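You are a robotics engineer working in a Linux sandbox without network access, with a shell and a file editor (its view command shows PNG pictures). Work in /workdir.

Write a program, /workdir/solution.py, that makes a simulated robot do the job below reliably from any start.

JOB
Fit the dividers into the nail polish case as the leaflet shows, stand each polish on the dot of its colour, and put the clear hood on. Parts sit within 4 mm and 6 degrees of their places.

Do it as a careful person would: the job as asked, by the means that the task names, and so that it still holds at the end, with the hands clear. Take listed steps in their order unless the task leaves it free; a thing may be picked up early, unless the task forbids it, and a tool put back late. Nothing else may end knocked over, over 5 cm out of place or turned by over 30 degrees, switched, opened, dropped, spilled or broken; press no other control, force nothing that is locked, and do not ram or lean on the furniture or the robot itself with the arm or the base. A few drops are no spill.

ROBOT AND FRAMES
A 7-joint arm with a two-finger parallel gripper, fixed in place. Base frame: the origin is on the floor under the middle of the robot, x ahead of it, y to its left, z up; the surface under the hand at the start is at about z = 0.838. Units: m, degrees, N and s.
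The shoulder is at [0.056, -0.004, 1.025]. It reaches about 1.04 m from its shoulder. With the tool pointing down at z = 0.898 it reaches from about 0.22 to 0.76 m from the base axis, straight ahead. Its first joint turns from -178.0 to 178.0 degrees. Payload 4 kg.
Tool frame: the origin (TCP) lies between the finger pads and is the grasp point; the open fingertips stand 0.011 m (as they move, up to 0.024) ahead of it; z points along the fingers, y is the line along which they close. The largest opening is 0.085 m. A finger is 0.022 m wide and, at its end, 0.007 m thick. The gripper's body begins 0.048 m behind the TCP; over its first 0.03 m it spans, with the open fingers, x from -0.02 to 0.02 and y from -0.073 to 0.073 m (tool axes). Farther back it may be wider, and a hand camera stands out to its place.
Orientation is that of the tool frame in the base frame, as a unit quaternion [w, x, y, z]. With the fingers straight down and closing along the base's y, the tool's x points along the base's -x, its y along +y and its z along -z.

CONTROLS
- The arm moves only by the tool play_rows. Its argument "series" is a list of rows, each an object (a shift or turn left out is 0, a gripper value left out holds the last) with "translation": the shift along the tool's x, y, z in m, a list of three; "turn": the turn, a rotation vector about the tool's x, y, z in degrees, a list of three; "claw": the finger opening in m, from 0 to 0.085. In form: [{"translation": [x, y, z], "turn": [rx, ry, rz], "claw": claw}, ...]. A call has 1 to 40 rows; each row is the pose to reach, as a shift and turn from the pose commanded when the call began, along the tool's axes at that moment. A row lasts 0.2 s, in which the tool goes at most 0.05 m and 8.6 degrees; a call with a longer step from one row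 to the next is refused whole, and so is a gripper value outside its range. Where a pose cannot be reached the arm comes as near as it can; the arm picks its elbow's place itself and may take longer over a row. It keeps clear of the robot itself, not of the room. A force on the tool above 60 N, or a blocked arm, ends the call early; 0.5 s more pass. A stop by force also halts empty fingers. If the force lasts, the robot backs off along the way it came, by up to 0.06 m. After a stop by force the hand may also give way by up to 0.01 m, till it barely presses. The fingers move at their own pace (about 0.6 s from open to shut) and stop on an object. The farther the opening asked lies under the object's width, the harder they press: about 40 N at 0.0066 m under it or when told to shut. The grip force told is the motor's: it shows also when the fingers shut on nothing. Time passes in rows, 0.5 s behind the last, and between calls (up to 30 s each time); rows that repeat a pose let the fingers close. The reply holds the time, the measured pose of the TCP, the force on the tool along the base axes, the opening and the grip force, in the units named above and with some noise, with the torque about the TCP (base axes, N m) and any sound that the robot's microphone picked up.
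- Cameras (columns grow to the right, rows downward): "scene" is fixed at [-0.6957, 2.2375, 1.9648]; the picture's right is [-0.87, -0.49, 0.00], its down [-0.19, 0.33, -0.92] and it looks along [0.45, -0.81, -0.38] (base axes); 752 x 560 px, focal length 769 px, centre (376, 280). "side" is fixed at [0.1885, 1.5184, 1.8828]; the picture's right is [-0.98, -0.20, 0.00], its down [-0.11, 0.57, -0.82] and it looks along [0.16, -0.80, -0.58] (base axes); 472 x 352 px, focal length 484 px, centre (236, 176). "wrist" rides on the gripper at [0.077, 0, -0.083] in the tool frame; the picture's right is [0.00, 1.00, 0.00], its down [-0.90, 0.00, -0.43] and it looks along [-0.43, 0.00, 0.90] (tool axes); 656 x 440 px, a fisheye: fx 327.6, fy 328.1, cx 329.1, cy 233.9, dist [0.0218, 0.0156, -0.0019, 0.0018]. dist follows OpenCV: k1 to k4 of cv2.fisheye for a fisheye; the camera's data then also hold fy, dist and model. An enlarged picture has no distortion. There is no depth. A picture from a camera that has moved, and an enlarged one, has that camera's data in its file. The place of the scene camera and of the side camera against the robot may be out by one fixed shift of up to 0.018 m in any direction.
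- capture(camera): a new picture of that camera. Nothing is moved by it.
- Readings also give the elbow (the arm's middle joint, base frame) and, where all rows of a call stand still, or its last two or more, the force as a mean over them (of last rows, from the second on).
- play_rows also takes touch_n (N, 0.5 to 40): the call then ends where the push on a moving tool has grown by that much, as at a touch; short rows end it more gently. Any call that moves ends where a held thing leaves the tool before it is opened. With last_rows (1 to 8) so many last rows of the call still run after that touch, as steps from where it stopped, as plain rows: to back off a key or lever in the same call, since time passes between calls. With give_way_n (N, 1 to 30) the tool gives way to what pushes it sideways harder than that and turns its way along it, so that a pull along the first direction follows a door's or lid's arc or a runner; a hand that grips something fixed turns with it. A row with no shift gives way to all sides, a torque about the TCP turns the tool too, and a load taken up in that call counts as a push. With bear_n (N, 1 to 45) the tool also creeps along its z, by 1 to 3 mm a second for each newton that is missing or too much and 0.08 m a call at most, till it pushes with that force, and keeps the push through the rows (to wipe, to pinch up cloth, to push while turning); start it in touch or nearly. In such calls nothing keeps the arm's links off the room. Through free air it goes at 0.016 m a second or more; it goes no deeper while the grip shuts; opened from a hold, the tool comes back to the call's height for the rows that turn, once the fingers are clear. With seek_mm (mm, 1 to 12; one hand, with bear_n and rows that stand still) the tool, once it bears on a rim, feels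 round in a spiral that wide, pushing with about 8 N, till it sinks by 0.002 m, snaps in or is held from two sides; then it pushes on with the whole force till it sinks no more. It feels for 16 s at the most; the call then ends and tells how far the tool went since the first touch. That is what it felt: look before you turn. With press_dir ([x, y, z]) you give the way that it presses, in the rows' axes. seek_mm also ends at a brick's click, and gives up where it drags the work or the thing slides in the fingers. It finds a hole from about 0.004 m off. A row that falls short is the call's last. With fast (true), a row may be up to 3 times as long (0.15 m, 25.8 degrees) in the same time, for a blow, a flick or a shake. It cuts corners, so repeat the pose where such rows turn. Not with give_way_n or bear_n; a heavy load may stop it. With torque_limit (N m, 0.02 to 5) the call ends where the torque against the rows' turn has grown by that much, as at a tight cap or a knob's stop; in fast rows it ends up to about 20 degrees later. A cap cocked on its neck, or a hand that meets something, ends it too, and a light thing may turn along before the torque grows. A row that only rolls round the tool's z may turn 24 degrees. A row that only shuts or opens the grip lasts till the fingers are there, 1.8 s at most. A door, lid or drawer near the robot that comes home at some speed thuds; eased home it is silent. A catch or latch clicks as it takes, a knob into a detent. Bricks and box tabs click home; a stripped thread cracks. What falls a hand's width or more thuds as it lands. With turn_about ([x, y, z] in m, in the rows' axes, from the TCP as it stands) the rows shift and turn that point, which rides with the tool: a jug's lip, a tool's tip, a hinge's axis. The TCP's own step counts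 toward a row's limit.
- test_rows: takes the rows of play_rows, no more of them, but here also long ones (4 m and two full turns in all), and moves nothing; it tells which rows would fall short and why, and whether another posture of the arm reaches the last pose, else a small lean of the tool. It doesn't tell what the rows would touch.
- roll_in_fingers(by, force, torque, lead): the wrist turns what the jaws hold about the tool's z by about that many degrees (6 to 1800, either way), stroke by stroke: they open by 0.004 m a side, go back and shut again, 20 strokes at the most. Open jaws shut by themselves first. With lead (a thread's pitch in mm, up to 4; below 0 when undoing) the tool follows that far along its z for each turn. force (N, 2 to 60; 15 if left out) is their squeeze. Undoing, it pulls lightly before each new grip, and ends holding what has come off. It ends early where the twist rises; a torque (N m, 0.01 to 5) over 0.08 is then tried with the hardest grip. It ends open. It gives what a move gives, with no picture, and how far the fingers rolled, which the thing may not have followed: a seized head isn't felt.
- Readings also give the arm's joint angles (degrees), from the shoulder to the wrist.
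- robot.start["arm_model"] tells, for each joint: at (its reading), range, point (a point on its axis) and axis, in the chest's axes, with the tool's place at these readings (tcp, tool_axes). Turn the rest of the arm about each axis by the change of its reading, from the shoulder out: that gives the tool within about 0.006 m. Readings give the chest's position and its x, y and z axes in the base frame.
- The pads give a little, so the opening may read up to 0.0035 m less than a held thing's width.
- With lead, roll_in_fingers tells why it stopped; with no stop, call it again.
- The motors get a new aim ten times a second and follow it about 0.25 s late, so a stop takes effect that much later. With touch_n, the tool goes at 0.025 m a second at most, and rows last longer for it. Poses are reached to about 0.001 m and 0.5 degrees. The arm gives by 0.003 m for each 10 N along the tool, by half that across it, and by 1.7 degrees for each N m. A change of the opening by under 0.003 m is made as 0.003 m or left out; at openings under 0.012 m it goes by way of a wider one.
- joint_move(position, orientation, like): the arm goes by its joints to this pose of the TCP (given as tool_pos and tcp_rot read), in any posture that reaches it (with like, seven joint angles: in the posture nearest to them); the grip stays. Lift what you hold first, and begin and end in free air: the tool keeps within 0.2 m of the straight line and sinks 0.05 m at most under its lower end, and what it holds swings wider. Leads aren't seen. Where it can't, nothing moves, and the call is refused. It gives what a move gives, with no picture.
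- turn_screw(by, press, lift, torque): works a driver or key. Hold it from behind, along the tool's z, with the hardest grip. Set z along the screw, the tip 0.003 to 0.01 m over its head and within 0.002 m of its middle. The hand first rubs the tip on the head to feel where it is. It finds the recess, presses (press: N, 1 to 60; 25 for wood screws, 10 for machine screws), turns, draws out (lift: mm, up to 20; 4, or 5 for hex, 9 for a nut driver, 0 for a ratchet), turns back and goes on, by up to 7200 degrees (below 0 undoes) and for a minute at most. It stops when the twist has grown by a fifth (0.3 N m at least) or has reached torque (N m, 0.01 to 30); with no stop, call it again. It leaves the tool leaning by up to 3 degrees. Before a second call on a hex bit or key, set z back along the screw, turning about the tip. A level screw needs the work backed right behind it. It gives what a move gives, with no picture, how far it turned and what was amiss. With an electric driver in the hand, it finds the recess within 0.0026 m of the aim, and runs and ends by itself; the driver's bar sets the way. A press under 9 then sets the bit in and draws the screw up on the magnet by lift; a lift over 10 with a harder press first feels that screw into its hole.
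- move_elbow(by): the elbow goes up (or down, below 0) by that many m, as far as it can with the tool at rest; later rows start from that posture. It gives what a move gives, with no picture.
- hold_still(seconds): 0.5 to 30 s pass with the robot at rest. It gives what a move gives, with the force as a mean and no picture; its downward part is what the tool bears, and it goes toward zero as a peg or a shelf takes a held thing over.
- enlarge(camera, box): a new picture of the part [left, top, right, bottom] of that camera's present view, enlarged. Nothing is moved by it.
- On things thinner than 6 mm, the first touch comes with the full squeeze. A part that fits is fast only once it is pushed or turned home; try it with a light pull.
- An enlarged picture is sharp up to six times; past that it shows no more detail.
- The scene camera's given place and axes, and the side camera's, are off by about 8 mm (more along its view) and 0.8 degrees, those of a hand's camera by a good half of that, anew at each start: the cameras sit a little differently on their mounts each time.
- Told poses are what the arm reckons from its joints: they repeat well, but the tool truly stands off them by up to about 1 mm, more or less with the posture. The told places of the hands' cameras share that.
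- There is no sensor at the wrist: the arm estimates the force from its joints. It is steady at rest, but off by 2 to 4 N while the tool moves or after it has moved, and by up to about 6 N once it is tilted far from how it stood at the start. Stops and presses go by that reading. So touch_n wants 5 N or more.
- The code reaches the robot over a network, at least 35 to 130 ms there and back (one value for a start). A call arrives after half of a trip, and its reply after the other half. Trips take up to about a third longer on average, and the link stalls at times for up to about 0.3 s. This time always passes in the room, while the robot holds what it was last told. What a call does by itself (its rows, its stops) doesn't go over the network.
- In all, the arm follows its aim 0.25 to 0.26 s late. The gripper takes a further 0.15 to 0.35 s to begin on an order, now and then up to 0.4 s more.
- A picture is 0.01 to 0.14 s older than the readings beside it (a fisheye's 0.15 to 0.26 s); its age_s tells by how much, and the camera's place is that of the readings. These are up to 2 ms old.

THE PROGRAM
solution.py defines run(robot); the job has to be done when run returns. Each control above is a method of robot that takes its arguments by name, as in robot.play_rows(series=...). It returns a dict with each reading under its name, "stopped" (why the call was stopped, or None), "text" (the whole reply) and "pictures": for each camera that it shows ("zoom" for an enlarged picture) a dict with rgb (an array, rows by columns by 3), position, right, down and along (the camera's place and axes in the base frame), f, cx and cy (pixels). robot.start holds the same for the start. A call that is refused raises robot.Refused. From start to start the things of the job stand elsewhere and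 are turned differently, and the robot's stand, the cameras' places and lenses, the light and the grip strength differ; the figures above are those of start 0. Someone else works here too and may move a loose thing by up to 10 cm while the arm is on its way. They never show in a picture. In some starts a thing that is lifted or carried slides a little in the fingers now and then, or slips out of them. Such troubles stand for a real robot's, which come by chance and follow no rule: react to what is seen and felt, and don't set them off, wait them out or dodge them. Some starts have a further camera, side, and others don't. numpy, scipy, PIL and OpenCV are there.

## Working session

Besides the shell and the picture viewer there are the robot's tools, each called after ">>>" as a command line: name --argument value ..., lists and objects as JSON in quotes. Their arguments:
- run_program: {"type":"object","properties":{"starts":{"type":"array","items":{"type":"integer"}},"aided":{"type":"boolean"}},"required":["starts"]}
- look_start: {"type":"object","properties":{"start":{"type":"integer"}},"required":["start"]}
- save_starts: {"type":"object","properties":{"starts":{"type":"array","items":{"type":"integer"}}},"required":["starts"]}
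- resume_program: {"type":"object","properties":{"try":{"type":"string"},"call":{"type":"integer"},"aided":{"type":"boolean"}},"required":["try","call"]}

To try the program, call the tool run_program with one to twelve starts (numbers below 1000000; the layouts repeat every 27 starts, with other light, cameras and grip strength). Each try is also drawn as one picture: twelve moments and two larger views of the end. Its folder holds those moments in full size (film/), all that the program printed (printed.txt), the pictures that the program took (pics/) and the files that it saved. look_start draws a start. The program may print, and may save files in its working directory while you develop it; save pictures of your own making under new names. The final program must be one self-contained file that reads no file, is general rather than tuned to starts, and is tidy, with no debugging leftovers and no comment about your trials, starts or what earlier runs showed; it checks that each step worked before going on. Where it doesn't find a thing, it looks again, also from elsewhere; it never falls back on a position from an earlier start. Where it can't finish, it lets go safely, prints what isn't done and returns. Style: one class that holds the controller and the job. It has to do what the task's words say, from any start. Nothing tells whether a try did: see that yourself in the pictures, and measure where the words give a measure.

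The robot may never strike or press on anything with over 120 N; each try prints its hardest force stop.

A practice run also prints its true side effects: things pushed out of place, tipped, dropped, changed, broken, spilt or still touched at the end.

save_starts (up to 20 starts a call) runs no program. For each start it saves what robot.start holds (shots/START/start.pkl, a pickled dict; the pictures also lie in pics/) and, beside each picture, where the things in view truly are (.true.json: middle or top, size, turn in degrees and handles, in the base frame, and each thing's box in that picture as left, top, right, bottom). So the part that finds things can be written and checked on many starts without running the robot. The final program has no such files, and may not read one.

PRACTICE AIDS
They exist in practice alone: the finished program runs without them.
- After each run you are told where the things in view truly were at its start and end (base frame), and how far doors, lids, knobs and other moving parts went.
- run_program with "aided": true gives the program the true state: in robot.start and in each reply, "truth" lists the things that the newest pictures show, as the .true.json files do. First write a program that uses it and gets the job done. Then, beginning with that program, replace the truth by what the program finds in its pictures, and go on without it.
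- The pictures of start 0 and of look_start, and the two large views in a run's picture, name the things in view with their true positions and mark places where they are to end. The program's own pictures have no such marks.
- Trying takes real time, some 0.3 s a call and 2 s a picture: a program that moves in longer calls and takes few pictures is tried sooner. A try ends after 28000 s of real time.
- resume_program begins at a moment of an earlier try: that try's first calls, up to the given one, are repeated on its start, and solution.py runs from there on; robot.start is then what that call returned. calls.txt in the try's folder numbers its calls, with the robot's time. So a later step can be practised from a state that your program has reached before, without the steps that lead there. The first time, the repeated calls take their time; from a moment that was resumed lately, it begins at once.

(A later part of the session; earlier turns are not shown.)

>>> run_program --starts '[271,272,273,274,275,276,277,278]'

```text
start 271: the program ran to its end; ended at 701 s after 383 calls; force stops 0; side effects: none; picture: runs/048_start271/film.png
truly, at the start (base frame, m): nail polish case middle [0.402, 0.385, 0.861], turned -36.0 degrees; long grey divider middle [0.518, 0.3, 0.863], turned 45.0 degrees; short brown divider middle [0.571, 0.246, 0.863], turned 45.0 degrees; long grey divider middle [0.545, 0.273, 0.863], turned 45.0 degrees; short brown divider middle [0.598, 0.219, 0.863], turned 45.0 degrees; blue nail polish middle [0.237, 0.625, 0.882], turned -142.0 degrees; yellow nail polish middle [0.191, 0.457, 0.852], turned 133.0 degrees; pink nail polish middle [0.155, 0.486, 0.852], turned 134.0 degrees; teal nail polish middle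 [0.389, 0.557, 0.882], turned -97.0 degrees; red nail polish middle [0.291, 0.45, 0.882], turned -134.0 degrees; white nail polish middle [0.166, 0.697, 0.882], turned -45.0 degrees; purple nail polish middle [0.305, 0.617, 0.882], turned -120.0 degrees; orange nail polish middle [0.26, 0.574, 0.882], turned 138.0 degrees; green nail polish middle [0.251, 0.686, 0.882], turned 67.0 degrees; clear hood middle [0.669, 0.148, 0.898], turned -45.0 degrees; polish board middle [0.247, 0.608, 0.842], turned -45.0 degrees
truly, at the end (base frame, m): nail polish case middle [0.402, 0.385, 0.861], turned -36.0 degrees; long grey divider middle [0.413, 0.401, 0.867], turned -36.0 degrees; short brown divider middle [0.421, 0.371, 0.867], turned 54.0 degrees; long grey divider middle [0.39, 0.369, 0.867], turned -36.0 degrees; short brown divider middle [0.383, 0.398, 0.867], turned 54.0 degrees; blue nail polish middle [0.425, 0.417, 0.886], turned -165.0 degrees; yellow nail polish middle [0.416, 0.325, 0.886], turned 84.0 degrees; pink nail polish middle [0.364, 0.411, 0.886], turned -107.0 degrees; teal nail polish middle [0.463, 0.39, 0.886], turned 151.0 degrees; red nail polish middle [0.34, 0.379, 0.886], turned -141.0 degrees; white nail polish middle [0.402, 0.385, 0.886], turned 85.0 degrees; purple nail polish middle [0.389, 0.444, 0.886], turned -155.0 degrees; orange nail polish middle [0.378, 0.353, 0.886], turned 116.0 degrees; green nail polish middle [0.439, 0.358, 0.886], turned 31.0 degrees; clear hood middle [0.403, 0.385, 0.902], turned -36.0 degrees; straightener jaw middle [0.616, 0.516, 0.886], turned to 8.0 degrees (shut 0.0, open 8.0)
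truly, parts that move: wax warmer dial turns from 0 (shut) to 180 (open) degrees: 0 at the start, 0 to 0 on the way, 0 at the end; straightener jaw turns from 0 (shut) to 8 (open) degrees: 8 at the start, 8 to 8 on the way, 8 at the end; steamer nozzle turns from 0 (shut) to 30 (open) degrees: -0 at the start, -0 to -0 on the way, -0 at the end; make-up mirror head turns from 0 (shut) to 25 (open) degrees: 0 at the start, 0 to 0 on the way, 0 at the end; nail drawer slides from 0 (shut) to 360 (open) mm: 0 at the start, 0 to 0 on the way, 0 at the end
The case is assembled.

start 272: the program ran to its end; ended at 638 s after 351 calls; force stops 0; side effects: none; picture: runs/048_start272/film.png
truly, at the start (base frame, m): nail polish case middle [0.477, 0.418, 0.861], turned -45.0 degrees; long grey divider middle [0.594, 0.332, 0.863], turned 40.0 degrees; short brown divider middle [0.643, 0.274, 0.863], turned 40.0 degrees; long grey divider middle [0.618, 0.303, 0.863], turned 40.0 degrees; short brown divider middle [0.668, 0.245, 0.863], turned 40.0 degrees; blue nail polish middle [0.193, 0.669, 0.882], turned -81.0 degrees; yellow nail polish middle [0.256, 0.64, 0.882], turned 117.0 degrees; pink nail polish middle [0.355, 0.687, 0.882], turned -10.0 degrees; teal nail polish middle [0.429, 0.576, 0.882], turned -133.0 degrees; red nail polish middle [0.362, 0.482, 0.882], turned -45.0 degrees; white nail polish middle [0.288, 0.546, 0.882], turned 95.0 degrees; purple nail polish middle [0.387, 0.622, 0.882], turned 116.0 degrees; orange nail polish middle [0.377, 0.555, 0.882], turned -32.0 degrees; clear hood middle [0.732, 0.169, 0.898], turned -50.0 degrees; divider board middle [0.682, 0.228, 0.848], turned -50.0 degrees; make-up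 sponge middle [0.786, 0.026, 0.857]
truly, at the end (base frame, m): nail polish case middle [0.477, 0.418, 0.861], turned -45.0 degrees; long grey divider middle [0.492, 0.433, 0.867], turned -45.0 degrees; short brown divider middle [0.494, 0.403, 0.867], turned 45.0 degrees; long grey divider middle [0.464, 0.404, 0.867], turned -45.0 degrees; short brown divider middle [0.461, 0.435, 0.867], turned 45.0 degrees; blue nail polish middle [0.506, 0.448, 0.886], turned -93.0 degrees; yellow nail polish middle [0.481, 0.357, 0.886], turned 87.0 degrees; pink nail polish middle [0.444, 0.45, 0.886], turned -24.0 degrees; teal nail polish middle [0.538, 0.415, 0.886], turned -133.0 degrees; red nail polish middle [0.415, 0.423, 0.886], turned -60.0 degrees; white nail polish middle [0.477, 0.418, 0.886], turned 80.0 degrees; purple nail polish middle [0.473, 0.479, 0.886], turned 71.0 degrees; orange nail polish middle [0.449, 0.39, 0.886], turned -61.0 degrees; green nail polish middle [0.509, 0.386, 0.886], turned 0.0 degrees; clear hood middle [0.477, 0.418, 0.902], turned -45.0 degrees; straightener jaw middle [0.687, 0.516, 0.886], turned to 8.0 degrees (shut 0.0, open 8.0)
truly, parts that move: wax warmer dial turns from 0 (shut) to 180 (open) degrees: 0 at the start, 0 to 0 on the way, 0 at the end; straightener jaw turns from 0 (shut) to 8 (open) degrees: 8 at the start, 8 to 8 on the way, 8 at the end; steamer nozzle turns from 0 (shut) to 30 (open) degrees: -0 at the start, -0 to -0 on the way, -0 at the end; make-up mirror head turns from 0 (shut) to 25 (open) degrees: 0 at the start, 0 to 0 on the way, 0 at the end; facial steamer power button slides from 0 (shut) to 2 (open) mm: -0 at the start, -0 to -0 on the way, -0 at the end
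The case is assembled.

start 273: the program ran to its end; ended at 766 s after 407 calls; force stops 0; side effects: none; picture: runs/048_start273/film.png
truly, at the start (base frame, m): nail polish case middle [0.367, 0.434, 0.861], turned -43.0 degrees; long grey divider middle [0.437, 0.309, 0.863], turned 50.0 degrees; short brown divider middle [0.496, 0.261, 0.863], turned 50.0 degrees; long grey divider middle [0.466, 0.285, 0.863], turned 50.0 degrees; short brown divider middle [0.525, 0.237, 0.863], turned 50.0 degrees; blue nail polish middle [0.068, 0.683, 0.882], turned 59.0 degrees; yellow nail polish middle [0.153, 0.494, 0.852], turned 137.0 degrees; pink nail polish middle [0.129, 0.76, 0.882], turned 47.0 degrees; teal nail polish middle [0.355, 0.598, 0.882], turned 67.0 degrees; red nail polish middle [0.26, 0.496, 0.882], turned 137.0 degrees; white nail polish middle [0.202, 0.641, 0.882], turned 35.0 degrees; purple nail polish middle [0.151, 0.703, 0.882], turned 165.0 degrees; orange nail polish middle [0.235, 0.688, 0.882], turned 56.0 degrees; green nail polish middle [0.312, 0.637, 0.882], turned 6.0 degrees; clear hood middle [0.602, 0.173, 0.898], turned -40.0 degrees; divider board middle [0.542, 0.223, 0.848], turned -40.0 degrees
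truly, at the end (base frame, m): nail polish case middle [0.367, 0.434, 0.861], turned -43.0 degrees; long grey divider middle [0.381, 0.449, 0.867], turned 137.0 degrees; short brown divider middle [0.384, 0.419, 0.867], turned 47.0 degrees; long grey divider middle [0.353, 0.42, 0.867], turned 137.0 degrees; short brown divider middle [0.349, 0.45, 0.867], turned 47.0 degrees; blue nail polish middle [0.393, 0.463, 0.886], turned -164.0 degrees; yellow nail polish middle [0.374, 0.374, 0.886], turned -169.0 degrees; pink nail polish middle [0.333, 0.466, 0.886], turned -59.0 degrees; teal nail polish middle [0.427, 0.431, 0.886], turned -6.0 degrees; red nail polish middle [0.305, 0.438, 0.886], turned 109.0 degrees; white nail polish middle [0.367, 0.435, 0.886], turned 7.0 degrees; purple nail polish middle [0.36, 0.495, 0.886], turned 151.0 degrees; orange nail polish middle [0.339, 0.405, 0.886], turned 27.0 degrees; green nail polish middle [0.401, 0.403, 0.886], turned -67.0 degrees; clear hood middle [0.367, 0.435, 0.902], turned -43.0 degrees; straightener jaw middle [0.58, 0.551, 0.886], turned to 8.0 degrees (shut 0.0, open 8.0)
truly, parts that move: wax warmer dial turns from 0 (shut) to 180 (open) degrees: 0 at the start, 0 to 0 on the way, 0 at the end; straightener jaw turns from 0 (shut) to 8 (open) degrees: 8 at the start, 8 to 8 on the way, 8 at the end; steamer nozzle turns from 0 (shut) to 30 (open) degrees: -0 at the start, -0 to -0 on the way, -0 at the end; make-up mirror head turns from 0 (shut) to 25 (open) degrees: 0 at the start, 0 to 0 on the way, 0 at the end; facial steamer power button slides from 0 (shut) to 2 (open) mm: -0 at the start, -0 to -0 on the way, -0 at the end; nail drawer slides from 0 (shut) to 360 (open) mm: 0 at the start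, 0 to 0 on the way, 0 at the end
Trouble: the hood part slipped out of the fingers
The case is assembled.

start 274: the program ran to its end; ended at 698 s after 367 calls; force stops 0; side effects: none; picture: runs/048_start274/film.png
truly, at the start (base frame, m): nail polish case middle [0.453, 0.339, 0.861], turned -51.0 degrees; long grey divider middle [0.607, 0.292, 0.863], turned 46.0 degrees; short brown divider middle [0.662, 0.239, 0.863], turned 46.0 degrees; long grey divider middle [0.634, 0.265, 0.863], turned 46.0 degrees; short brown divider middle [0.689, 0.212, 0.863], turned 46.0 degrees; blue nail polish middle [0.215, 0.564, 0.882], turned -151.0 degrees; yellow nail polish middle [0.313, 0.602, 0.882], turned 39.0 degrees; pink nail polish middle [0.429, 0.543, 0.882], turned -154.0 degrees; teal nail polish middle [0.37, 0.58, 0.882], turned 106.0 degrees; red nail polish middle [0.303, 0.527, 0.882], turned 120.0 degrees; white nail polish middle [0.21, 0.7, 0.882], turned 66.0 degrees; purple nail polish middle [0.274, 0.48, 0.882], turned -94.0 degrees; orange nail polish middle [0.401, 0.491, 0.882], turned -11.0 degrees; green nail polish middle [0.323, 0.75, 0.852], turned 139.0 degrees; clear hood middle [0.761, 0.143, 0.898], turned -44.0 degrees; wax warmer dial middle [0.392, 0.619, 0.878], turned to 0.0 degrees (shut 0.0, open 180.0)
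truly, at the end (base frame, m): nail polish case middle [0.453, 0.339, 0.861], turned -51.0 degrees; long grey divider middle [0.469, 0.351, 0.867], turned 128.0 degrees; short brown divider middle [0.467, 0.321, 0.867], turned 39.0 degrees; long grey divider middle [0.438, 0.326, 0.867], turned 129.0 degrees; short brown divider middle [0.438, 0.356, 0.867], turned 39.0 degrees; blue nail polish middle [0.484, 0.364, 0.886], turned 172.0 degrees; yellow nail polish middle [0.451, 0.278, 0.886], turned -13.0 degrees; pink nail polish middle [0.425, 0.374, 0.886], turned 96.0 degrees; teal nail polish middle [0.514, 0.328, 0.886], turned -51.0 degrees; red nail polish middle [0.392, 0.347, 0.886], turned 100.0 degrees; white nail polish middle [0.454, 0.337, 0.886], turned -60.0 degrees; purple nail polish middle [0.455, 0.4, 0.886], turned -116.0 degrees; orange nail polish middle [0.421, 0.314, 0.886], turned -33.0 degrees; green nail polish middle [0.482, 0.303, 0.886], turned 93.0 degrees; clear hood middle [0.453, 0.339, 0.902], turned -51.0 degrees; straightener jaw middle [0.651, 0.48, 0.886], turned to 8.0 degrees (shut 0.0, open 8.0)
truly, parts that move: wax warmer dial turns from 0 (shut) to 180 (open) degrees: 0 at the start, 0 to 0 on the way, 0 at the end; straightener jaw turns from 0 (shut) to 8 (open) degrees: 8 at the start, 8 to 8 on the way, 8 at the end; steamer nozzle turns from 0 (shut) to 30 (open) degrees: -0 at the start, -0 to -0 on the way, -0 at the end; make-up mirror head turns from 0 (shut) to 25 (open) degrees: 0 at the start, 0 to 0 on the way, 0 at the end; hair straightener switch slides from 0 (shut) to 10 (open) mm: 0 at the start, 0 to 0 on the way, 0 at the end; nail drawer slides from 0 (shut) to 360 (open) mm: 0 at the start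, 0 to 0 on the way, 0 at the end; facial steamer power button slides from 0 (shut) to 2 (open) mm: -0 at the start, -0 to -0 on the way, -0 at the end
The case is assembled.

start 275: the program ran to its end; ended at 649 s after 348 calls; force stops 0; side effects: none; picture: runs/048_start275/film.png
truly, at the start (base frame, m): nail polish case middle [0.55, 0.05, 0.861], turned -90.0 degrees; long grey divider middle [0.505, -0.096, 0.863], turned 11.0 degrees; short brown divider middle [0.519, -0.17, 0.863], turned 11.0 degrees; long grey divider middle [0.512, -0.133, 0.863], turned 11.0 degrees; short brown divider middle [0.526, -0.208, 0.863], turned 11.0 degrees; blue nail polish middle [0.422, 0.44, 0.852], turned 90.0 degrees; yellow nail polish middle [0.405, 0.374, 0.852], turned -89.0 degrees; pink nail polish middle [0.628, 0.448, 0.882], turned -125.0 degrees; teal nail polish middle [0.628, 0.38, 0.882], turned -166.0 degrees; red nail polish middle [0.507, 0.229, 0.882], turned -19.0 degrees; white nail polish middle [0.591, 0.165, 0.882], turned 119.0 degrees; purple nail polish middle [0.515, 0.315, 0.882], turned 55.0 degrees; orange nail polish middle [0.629, 0.232, 0.882], turned 126.0 degrees; green nail polish middle [0.612, 0.321, 0.882], turned -18.0 degrees; clear hood middle [0.544, -0.306, 0.898], turned -79.0 degrees
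truly, at the end (base frame, m): nail polish case middle [0.55, 0.05, 0.861], turned -90.0 degrees; long grey divider middle [0.57, 0.05, 0.867], turned 90.0 degrees; short brown divider middle [0.55, 0.027, 0.867], turned 0.0 degrees; long grey divider middle [0.53, 0.05, 0.867], turned 90.0 degrees; short brown divider middle [0.551, 0.073, 0.867], turned 0.0 degrees; blue nail polish middle [0.592, 0.051, 0.886], turned -110.0 degrees; yellow nail polish middle [0.51, 0.005, 0.886], turned 53.0 degrees; pink nail polish middle [0.55, 0.097, 0.886], turned 115.0 degrees; teal nail polish middle [0.59, 0.005, 0.886], turned 134.0 degrees; red nail polish middle [0.509, 0.095, 0.886], turned -33.0 degrees; white nail polish middle [0.55, 0.05, 0.886], turned 59.0 degrees; purple nail polish middle [0.589, 0.096, 0.886], turned -35.0 degrees; orange nail polish middle [0.511, 0.05, 0.886], turned -39.0 degrees; green nail polish middle [0.549, 0.005, 0.886], turned -94.0 degrees; clear hood middle [0.551, 0.051, 0.902], turned -90.0 degrees; straightener jaw middle [0.75, -0.021, 0.886], turned to 8.0 degrees (shut 0.0, open 8.0)
truly, parts that move: wax warmer dial turns from 0 (shut) to 180 (open) degrees: 0 at the start, 0 to 0 on the way, 0 at the end; straightener jaw turns from 0 (shut) to 8 (open) degrees: 8 at the start, 8 to 8 on the way, 8 at the end; steamer nozzle turns from 0 (shut) to 30 (open) degrees: -0 at the start, -0 to -0 on the way, -0 at the end; make-up mirror head turns from 0 (shut) to 25 (open) degrees: 0 at the start, 0 to 0 on the way, 0 at the end; facial steamer power button slides from 0 (shut) to 2 (open) mm: -0 at the start, -0 to -0 on the way, -0 at the end; nail drawer slides from 0 (shut) to 360 (open) mm: 0 at the start, 0 to 0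 on the way, 0 at the end
The case is assembled.

start 276: the program ran to its end; ended at 809 s after 427 calls; force stops 0; side effects: none; picture: runs/048_start276/film.png
truly, at the start (base frame, m): nail polish case middle [0.467, 0.401, 0.861], turned -45.0 degrees; long grey divider middle [0.548, 0.279, 0.863], turned 48.0 degrees; short brown divider middle [0.604, 0.228, 0.863], turned 48.0 degrees; long grey divider middle [0.576, 0.254, 0.863], turned 48.0 degrees; short brown divider middle [0.632, 0.203, 0.863], turned 48.0 degrees; blue nail polish middle [0.337, 0.676, 0.882], turned 118.0 degrees; yellow nail polish middle [0.372, 0.478, 0.882], turned 109.0 degrees; teal nail polish middle [0.199, 0.634, 0.882], turned 107.0 degrees; red nail polish middle [0.346, 0.551, 0.882], turned -138.0 degrees; white nail polish middle [0.228, 0.583, 0.882], turned -146.0 degrees; purple nail polish middle [0.292, 0.635, 0.882], turned -94.0 degrees; orange nail polish middle [0.432, 0.562, 0.882], turned -111.0 degrees; green nail polish middle [0.378, 0.641, 0.882], turned 41.0 degrees; clear hood middle [0.706, 0.135, 0.898], turned -42.0 degrees; divider board middle [0.649, 0.188, 0.848], turned -42.0 degrees; make-up sponge middle [0.786, 0.026, 0.857]
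truly, at the end (base frame, m): nail polish case middle [0.467, 0.401, 0.861], turned -45.0 degrees; long grey divider middle [0.481, 0.416, 0.867], turned -45.0 degrees; short brown divider middle [0.484, 0.385, 0.867], turned 45.0 degrees; long grey divider middle [0.453, 0.387, 0.867], turned 135.0 degrees; short brown divider middle [0.451, 0.417, 0.867], turned 45.0 degrees; blue nail polish middle [0.495, 0.43, 0.886], turned 72.0 degrees; yellow nail polish middle [0.471, 0.341, 0.886], turned 93.0 degrees; pink nail polish middle [0.433, 0.434, 0.886], turned 6.0 degrees; teal nail polish middle [0.528, 0.396, 0.886], turned 108.0 degrees; red nail polish middle [0.406, 0.405, 0.886], turned -148.0 degrees; white nail polish middle [0.467, 0.401, 0.886], turned -146.0 degrees; purple nail polish middle [0.463, 0.462, 0.886], turned -124.0 degrees; orange nail polish middle [0.439, 0.373, 0.886], turned 174.0 degrees; green nail polish middle [0.501, 0.37, 0.886], turned -1.0 degrees; clear hood middle [0.468, 0.401, 0.902], turned -45.0 degrees; straightener jaw middle [0.687, 0.516, 0.886], turned to 8.0 degrees (shut 0.0, open 8.0)
truly, parts that move: wax warmer dial turns from 0 (shut) to 180 (open) degrees: 0 at the start, 0 to 0 on the way, 0 at the end; straightener jaw turns from 0 (shut) to 8 (open) degrees: 8 at the start, 8 to 8 on the way, 8 at the end; steamer nozzle turns from 0 (shut) to 30 (open) degrees: -0 at the start, -0 to -0 on the way, -0 at the end; make-up mirror head turns from 0 (shut) to 25 (open) degrees: 0 at the start, 0 to 0 on the way, 0 at the end; facial steamer power button slides from 0 (shut) to 2 (open) mm: -0 at the start, -0 to -0 on the way, -0 at the end
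Trouble: the grey 2 part slipped out of the fingers
The case is assembled.

start 277: the program ran to its end; ended at 670 s after 352 calls; force stops 0; side effects: none; picture: runs/048_start277/film.png
truly, at the start (base frame, m): nail polish case middle [0.541, 0.05, 0.861], turned -92.0 degrees; long grey divider middle [0.604, -0.132, 0.863], turned 3.0 degrees; short brown divider middle [0.608, -0.208, 0.863], turned 3.0 degrees; long grey divider middle [0.606, -0.17, 0.863], turned 3.0 degrees; short brown divider middle [0.61, -0.245, 0.863], turned 3.0 degrees; blue nail polish middle [0.407, 0.308, 0.852], turned -95.0 degrees; yellow nail polish middle [0.478, 0.187, 0.882], turned -74.0 degrees; pink nail polish middle [0.53, 0.335, 0.882], turned -55.0 degrees; teal nail polish middle [0.472, 0.358, 0.882], turned 79.0 degrees; red nail polish middle [0.628, 0.193, 0.882], turned -136.0 degrees; white nail polish middle [0.515, 0.251, 0.882], turned -65.0 degrees; purple nail polish middle [0.57, 0.259, 0.882], turned -52.0 degrees; orange nail polish middle [0.618, 0.351, 0.882], turned -1.0 degrees; green nail polish middle [0.624, 0.284, 0.882], turned -112.0 degrees; clear hood middle [0.615, -0.345, 0.898], turned -87.0 degrees; polish board middle [0.555, 0.305, 0.842], turned -90.0 degrees
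truly, at the end (base frame, m): nail polish case middle [0.541, 0.05, 0.861], turned -92.0 degrees; long grey divider middle [0.561, 0.05, 0.867], turned 88.0 degrees; short brown divider middle [0.541, 0.027, 0.867], turned -1.0 degrees; long grey divider middle [0.521, 0.051, 0.867], turned 88.0 degrees; short brown divider middle [0.541, 0.073, 0.867], turned -2.0 degrees; blue nail polish middle [0.58, 0.048, 0.886], turned 90.0 degrees; yellow nail polish middle [0.5, 0.006, 0.886], turned -106.0 degrees; pink nail polish middle [0.543, 0.096, 0.886], turned -86.0 degrees; teal nail polish middle [0.58, 0.004, 0.886], turned 32.0 degrees; red nail polish middle [0.504, 0.098, 0.886], turned 87.0 degrees; white nail polish middle [0.542, 0.051, 0.886], turned -98.0 degrees; purple nail polish middle [0.583, 0.095, 0.886], turned -160.0 degrees; orange nail polish middle [0.501, 0.052, 0.886], turned -78.0 degrees; green nail polish middle [0.54, 0.005, 0.886], turned 126.0 degrees; clear hood middle [0.543, 0.05, 0.902], turned -92.0 degrees; straightener jaw middle [0.75, -0.021, 0.886], turned to 8.0 degrees (shut 0.0, open 8.0)
truly, parts that move: straightener jaw turns from 0 (shut) to 8 (open) degrees: 8 at the start, 8 to 8 on the way, 8 at the end; wax warmer dial turns from 0 (shut) to 180 (open) degrees: 0 at the start, 0 to 0 on the way, 0 at the end; steamer nozzle turns from 0 (shut) to 30 (open) degrees: -0 at the start, -0 to -0 on the way, -0 at the end; make-up mirror head turns from 0 (shut) to 25 (open) degrees: 0 at the start, 0 to 0 on the way, 0 at the end; hair straightener switch slides from 0 (shut) to 10 (open) mm: 0 at the start, 0 to 0 on the way, 0 at the end; nail drawer slides from 0 (shut) to 360 (open) mm: 0 at the start, 0 to 0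 on the way, 0 at the end
The case is assembled.

start 278: the program ran to its end; ended at 736 s after 387 calls; force stops 0; side effects: none; picture: runs/048_start278/film.png
truly, at the start (base frame, m): nail polish case middle [0.584, -0.093, 0.861], turned -95.0 degrees; long grey divider middle [0.528, -0.227, 0.863], turned 4.0 degrees; short brown divider middle [0.533, -0.303, 0.863], turned 4.0 degrees; long grey divider middle [0.531, -0.265, 0.863], turned 4.0 degrees; short brown divider middle [0.536, -0.341, 0.863], turned 4.0 degrees; blue nail polish middle [0.634, 0.097, 0.882], turned -160.0 degrees; yellow nail polish middle [0.589, 0.166, 0.882], turned -91.0 degrees; pink nail polish middle [0.644, 0.196, 0.882], turned -62.0 degrees; teal nail polish middle [0.703, 0.079, 0.88], turned 174.0 degrees; red nail polish middle [0.462, 0.214, 0.852], turned 86.0 degrees; white nail polish middle [0.611, 0.259, 0.882], turned -45.0 degrees; purple nail polish middle [0.527, 0.08, 0.882], turned 11.0 degrees; orange nail polish middle [0.61, 0.035, 0.882], turned -90.0 degrees; green nail polish middle [0.464, 0.293, 0.852], turned -91.0 degrees; clear hood middle [0.542, -0.441, 0.898], turned -86.0 degrees; divider board middle [0.537, -0.363, 0.848], turned -86.0 degrees
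truly, at the end (base frame, m): nail polish case middle [0.584, -0.093, 0.861], turned -95.0 degrees; long grey divider middle [0.604, -0.095, 0.867], turned -95.0 degrees; short brown divider middle [0.583, -0.115, 0.867], turned -5.0 degrees; long grey divider middle [0.565, -0.091, 0.867], turned -94.0 degrees; short brown divider middle [0.587, -0.07, 0.867], turned -5.0 degrees; blue nail polish middle [0.625, -0.095, 0.886], turned 135.0 degrees; yellow nail polish middle [0.541, -0.135, 0.886], turned -126.0 degrees; pink nail polish middle [0.588, -0.046, 0.886], turned -98.0 degrees; teal nail polish middle [0.621, -0.142, 0.886], turned -45.0 degrees; red nail polish middle [0.548, -0.045, 0.886], turned -82.0 degrees; white nail polish middle [0.585, -0.093, 0.886], turned -3.0 degrees; purple nail polish middle [0.628, -0.051, 0.886], turned -53.0 degrees; orange nail polish middle [0.543, -0.089, 0.886], turned -109.0 degrees; green nail polish middle [0.582, -0.14, 0.886], turned 143.0 degrees; clear hood middle [0.586, -0.094, 0.902], turned -95.0 degrees; straightener jaw middle [0.8, -0.171, 0.886], turned to 8.0 degrees (shut 0.0, open 8.0)
truly, parts that move: wax warmer dial turns from 0 (shut) to 180 (open) degrees: 0 at the start, 0 to 0 on the way, 0 at the end; straightener jaw turns from 0 (shut) to 8 (open) degrees: 8 at the start, 8 to 8 on the way, 8 at the end; steamer nozzle turns from 0 (shut) to 30 (open) degrees: -0 at the start, -0 to -0 on the way, -0 at the end; make-up mirror head turns from 0 (shut) to 25 (open) degrees: 0 at the start, 0 to 0 on the way, 0 at the end; nail drawer slides from 0 (shut) to 360 (open) mm: 0 at the start, 0 to 0 on the way, 0 at the end
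The case is assembled.
```

```bash
cd /workdir; cat > /tmp/d048.py <<'EOF'
import numpy as np
D={
271:((402,385,-36),[(413,401,-36),(421,371,54),(390,369,-36),(383,398,54)],[(425,417),(416,325),(364,411),(463,390),(340,379),(402,385),(389,444),(378,353),(439,358)],(403,385,-36)),
272:((477,418,-45),[(492,433,-45),(494,403,45),(464,404,-45),(461,435,45)],[(506,448),(481,357),(444,450),(538,415),(415,423),(477,418),(473,479),(449,390),(509,386)],(477,418,-45)),
273:((367,434,-43),[(381,449,137),(384,419,47),(353,420,137),(349,450,47)],[(393,463),(374,374),(333,466),(427,431),(305,438),(367,435),(360,495),(339,405),(401,403)],(367,435,-43)),
274:((453,339,-51),[(469,351,128),(467,321,39),(438,326,129),(438,356,39)],[(484,364),(451,278),(425,374),(514,328),(392,347),(454,337),(455,400),(421,314),(482,303)],(453,339,-51)),
275:((550,50,-90),[(570,50,90),(550,27,0),(530,50,90),(551,73,0)],[(592,51),(510,5),(550,97),(590,5),(509,95),(550,50),(589,96),(511,50),(549,5)],(551,51,-90)),
276:((467,401,-45),[(481,416,-45),(484,385,45),(453,387,135),(451,417,45)],[(495,430),(471,341),(433,434),(528,396),(406,405),(467,401),(463,462),(439,373),(501,370)],(468,401,-45)),
277:((541,50,-92),[(561,50,88),(541,27,-1),(521,51,88),(541,73,-2)],[(580,48),(500,6),(543,96),(580,4),(504,98),(542,51),(583,95),(501,52),(540,5)],(543,50,-92)),
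278:((584,-93,-95),[(604,-95,-95),(583,-115,-5),(565,-91,-94),(587,-70,-5)],[(625,-95),(541,-135),(588,-46),(621,-142),(548,-45),(585,-93),(628,-51),(543,-89),(582,-140)],(586,-94,-95)),
}
EOF
sed -n '/^names=/,$p' /tmp/end043.py > /tmp/endtail.py; cat /tmp/d048.py /tmp/endtail.py | python3 -
```

```text
271 div 0.8 mm 0 deg bottle 1.4 hood 1.0 mm 0 deg
272 div 1.5 mm 0 deg bottle 1.9 hood 0.0 mm 0 deg
273 div 1.2 mm 0 deg bottle 2.2 hood 1.0 mm 0 deg
274 div 1.0 mm 1 deg bottle 2.8 hood 0.0 mm 0 deg
275 div 1.0 mm 0 deg bottle 2.2 hood 1.4 mm 0 deg
276 div 0.9 mm 0 deg bottle 2.1 hood 1.0 mm 0 deg
277 div 0.8 mm 1 deg bottle 1.5 hood 2.0 mm 0 deg
278 div 1.4 mm 1 deg bottle 2.3 hood 2.2 mm 0 deg
```

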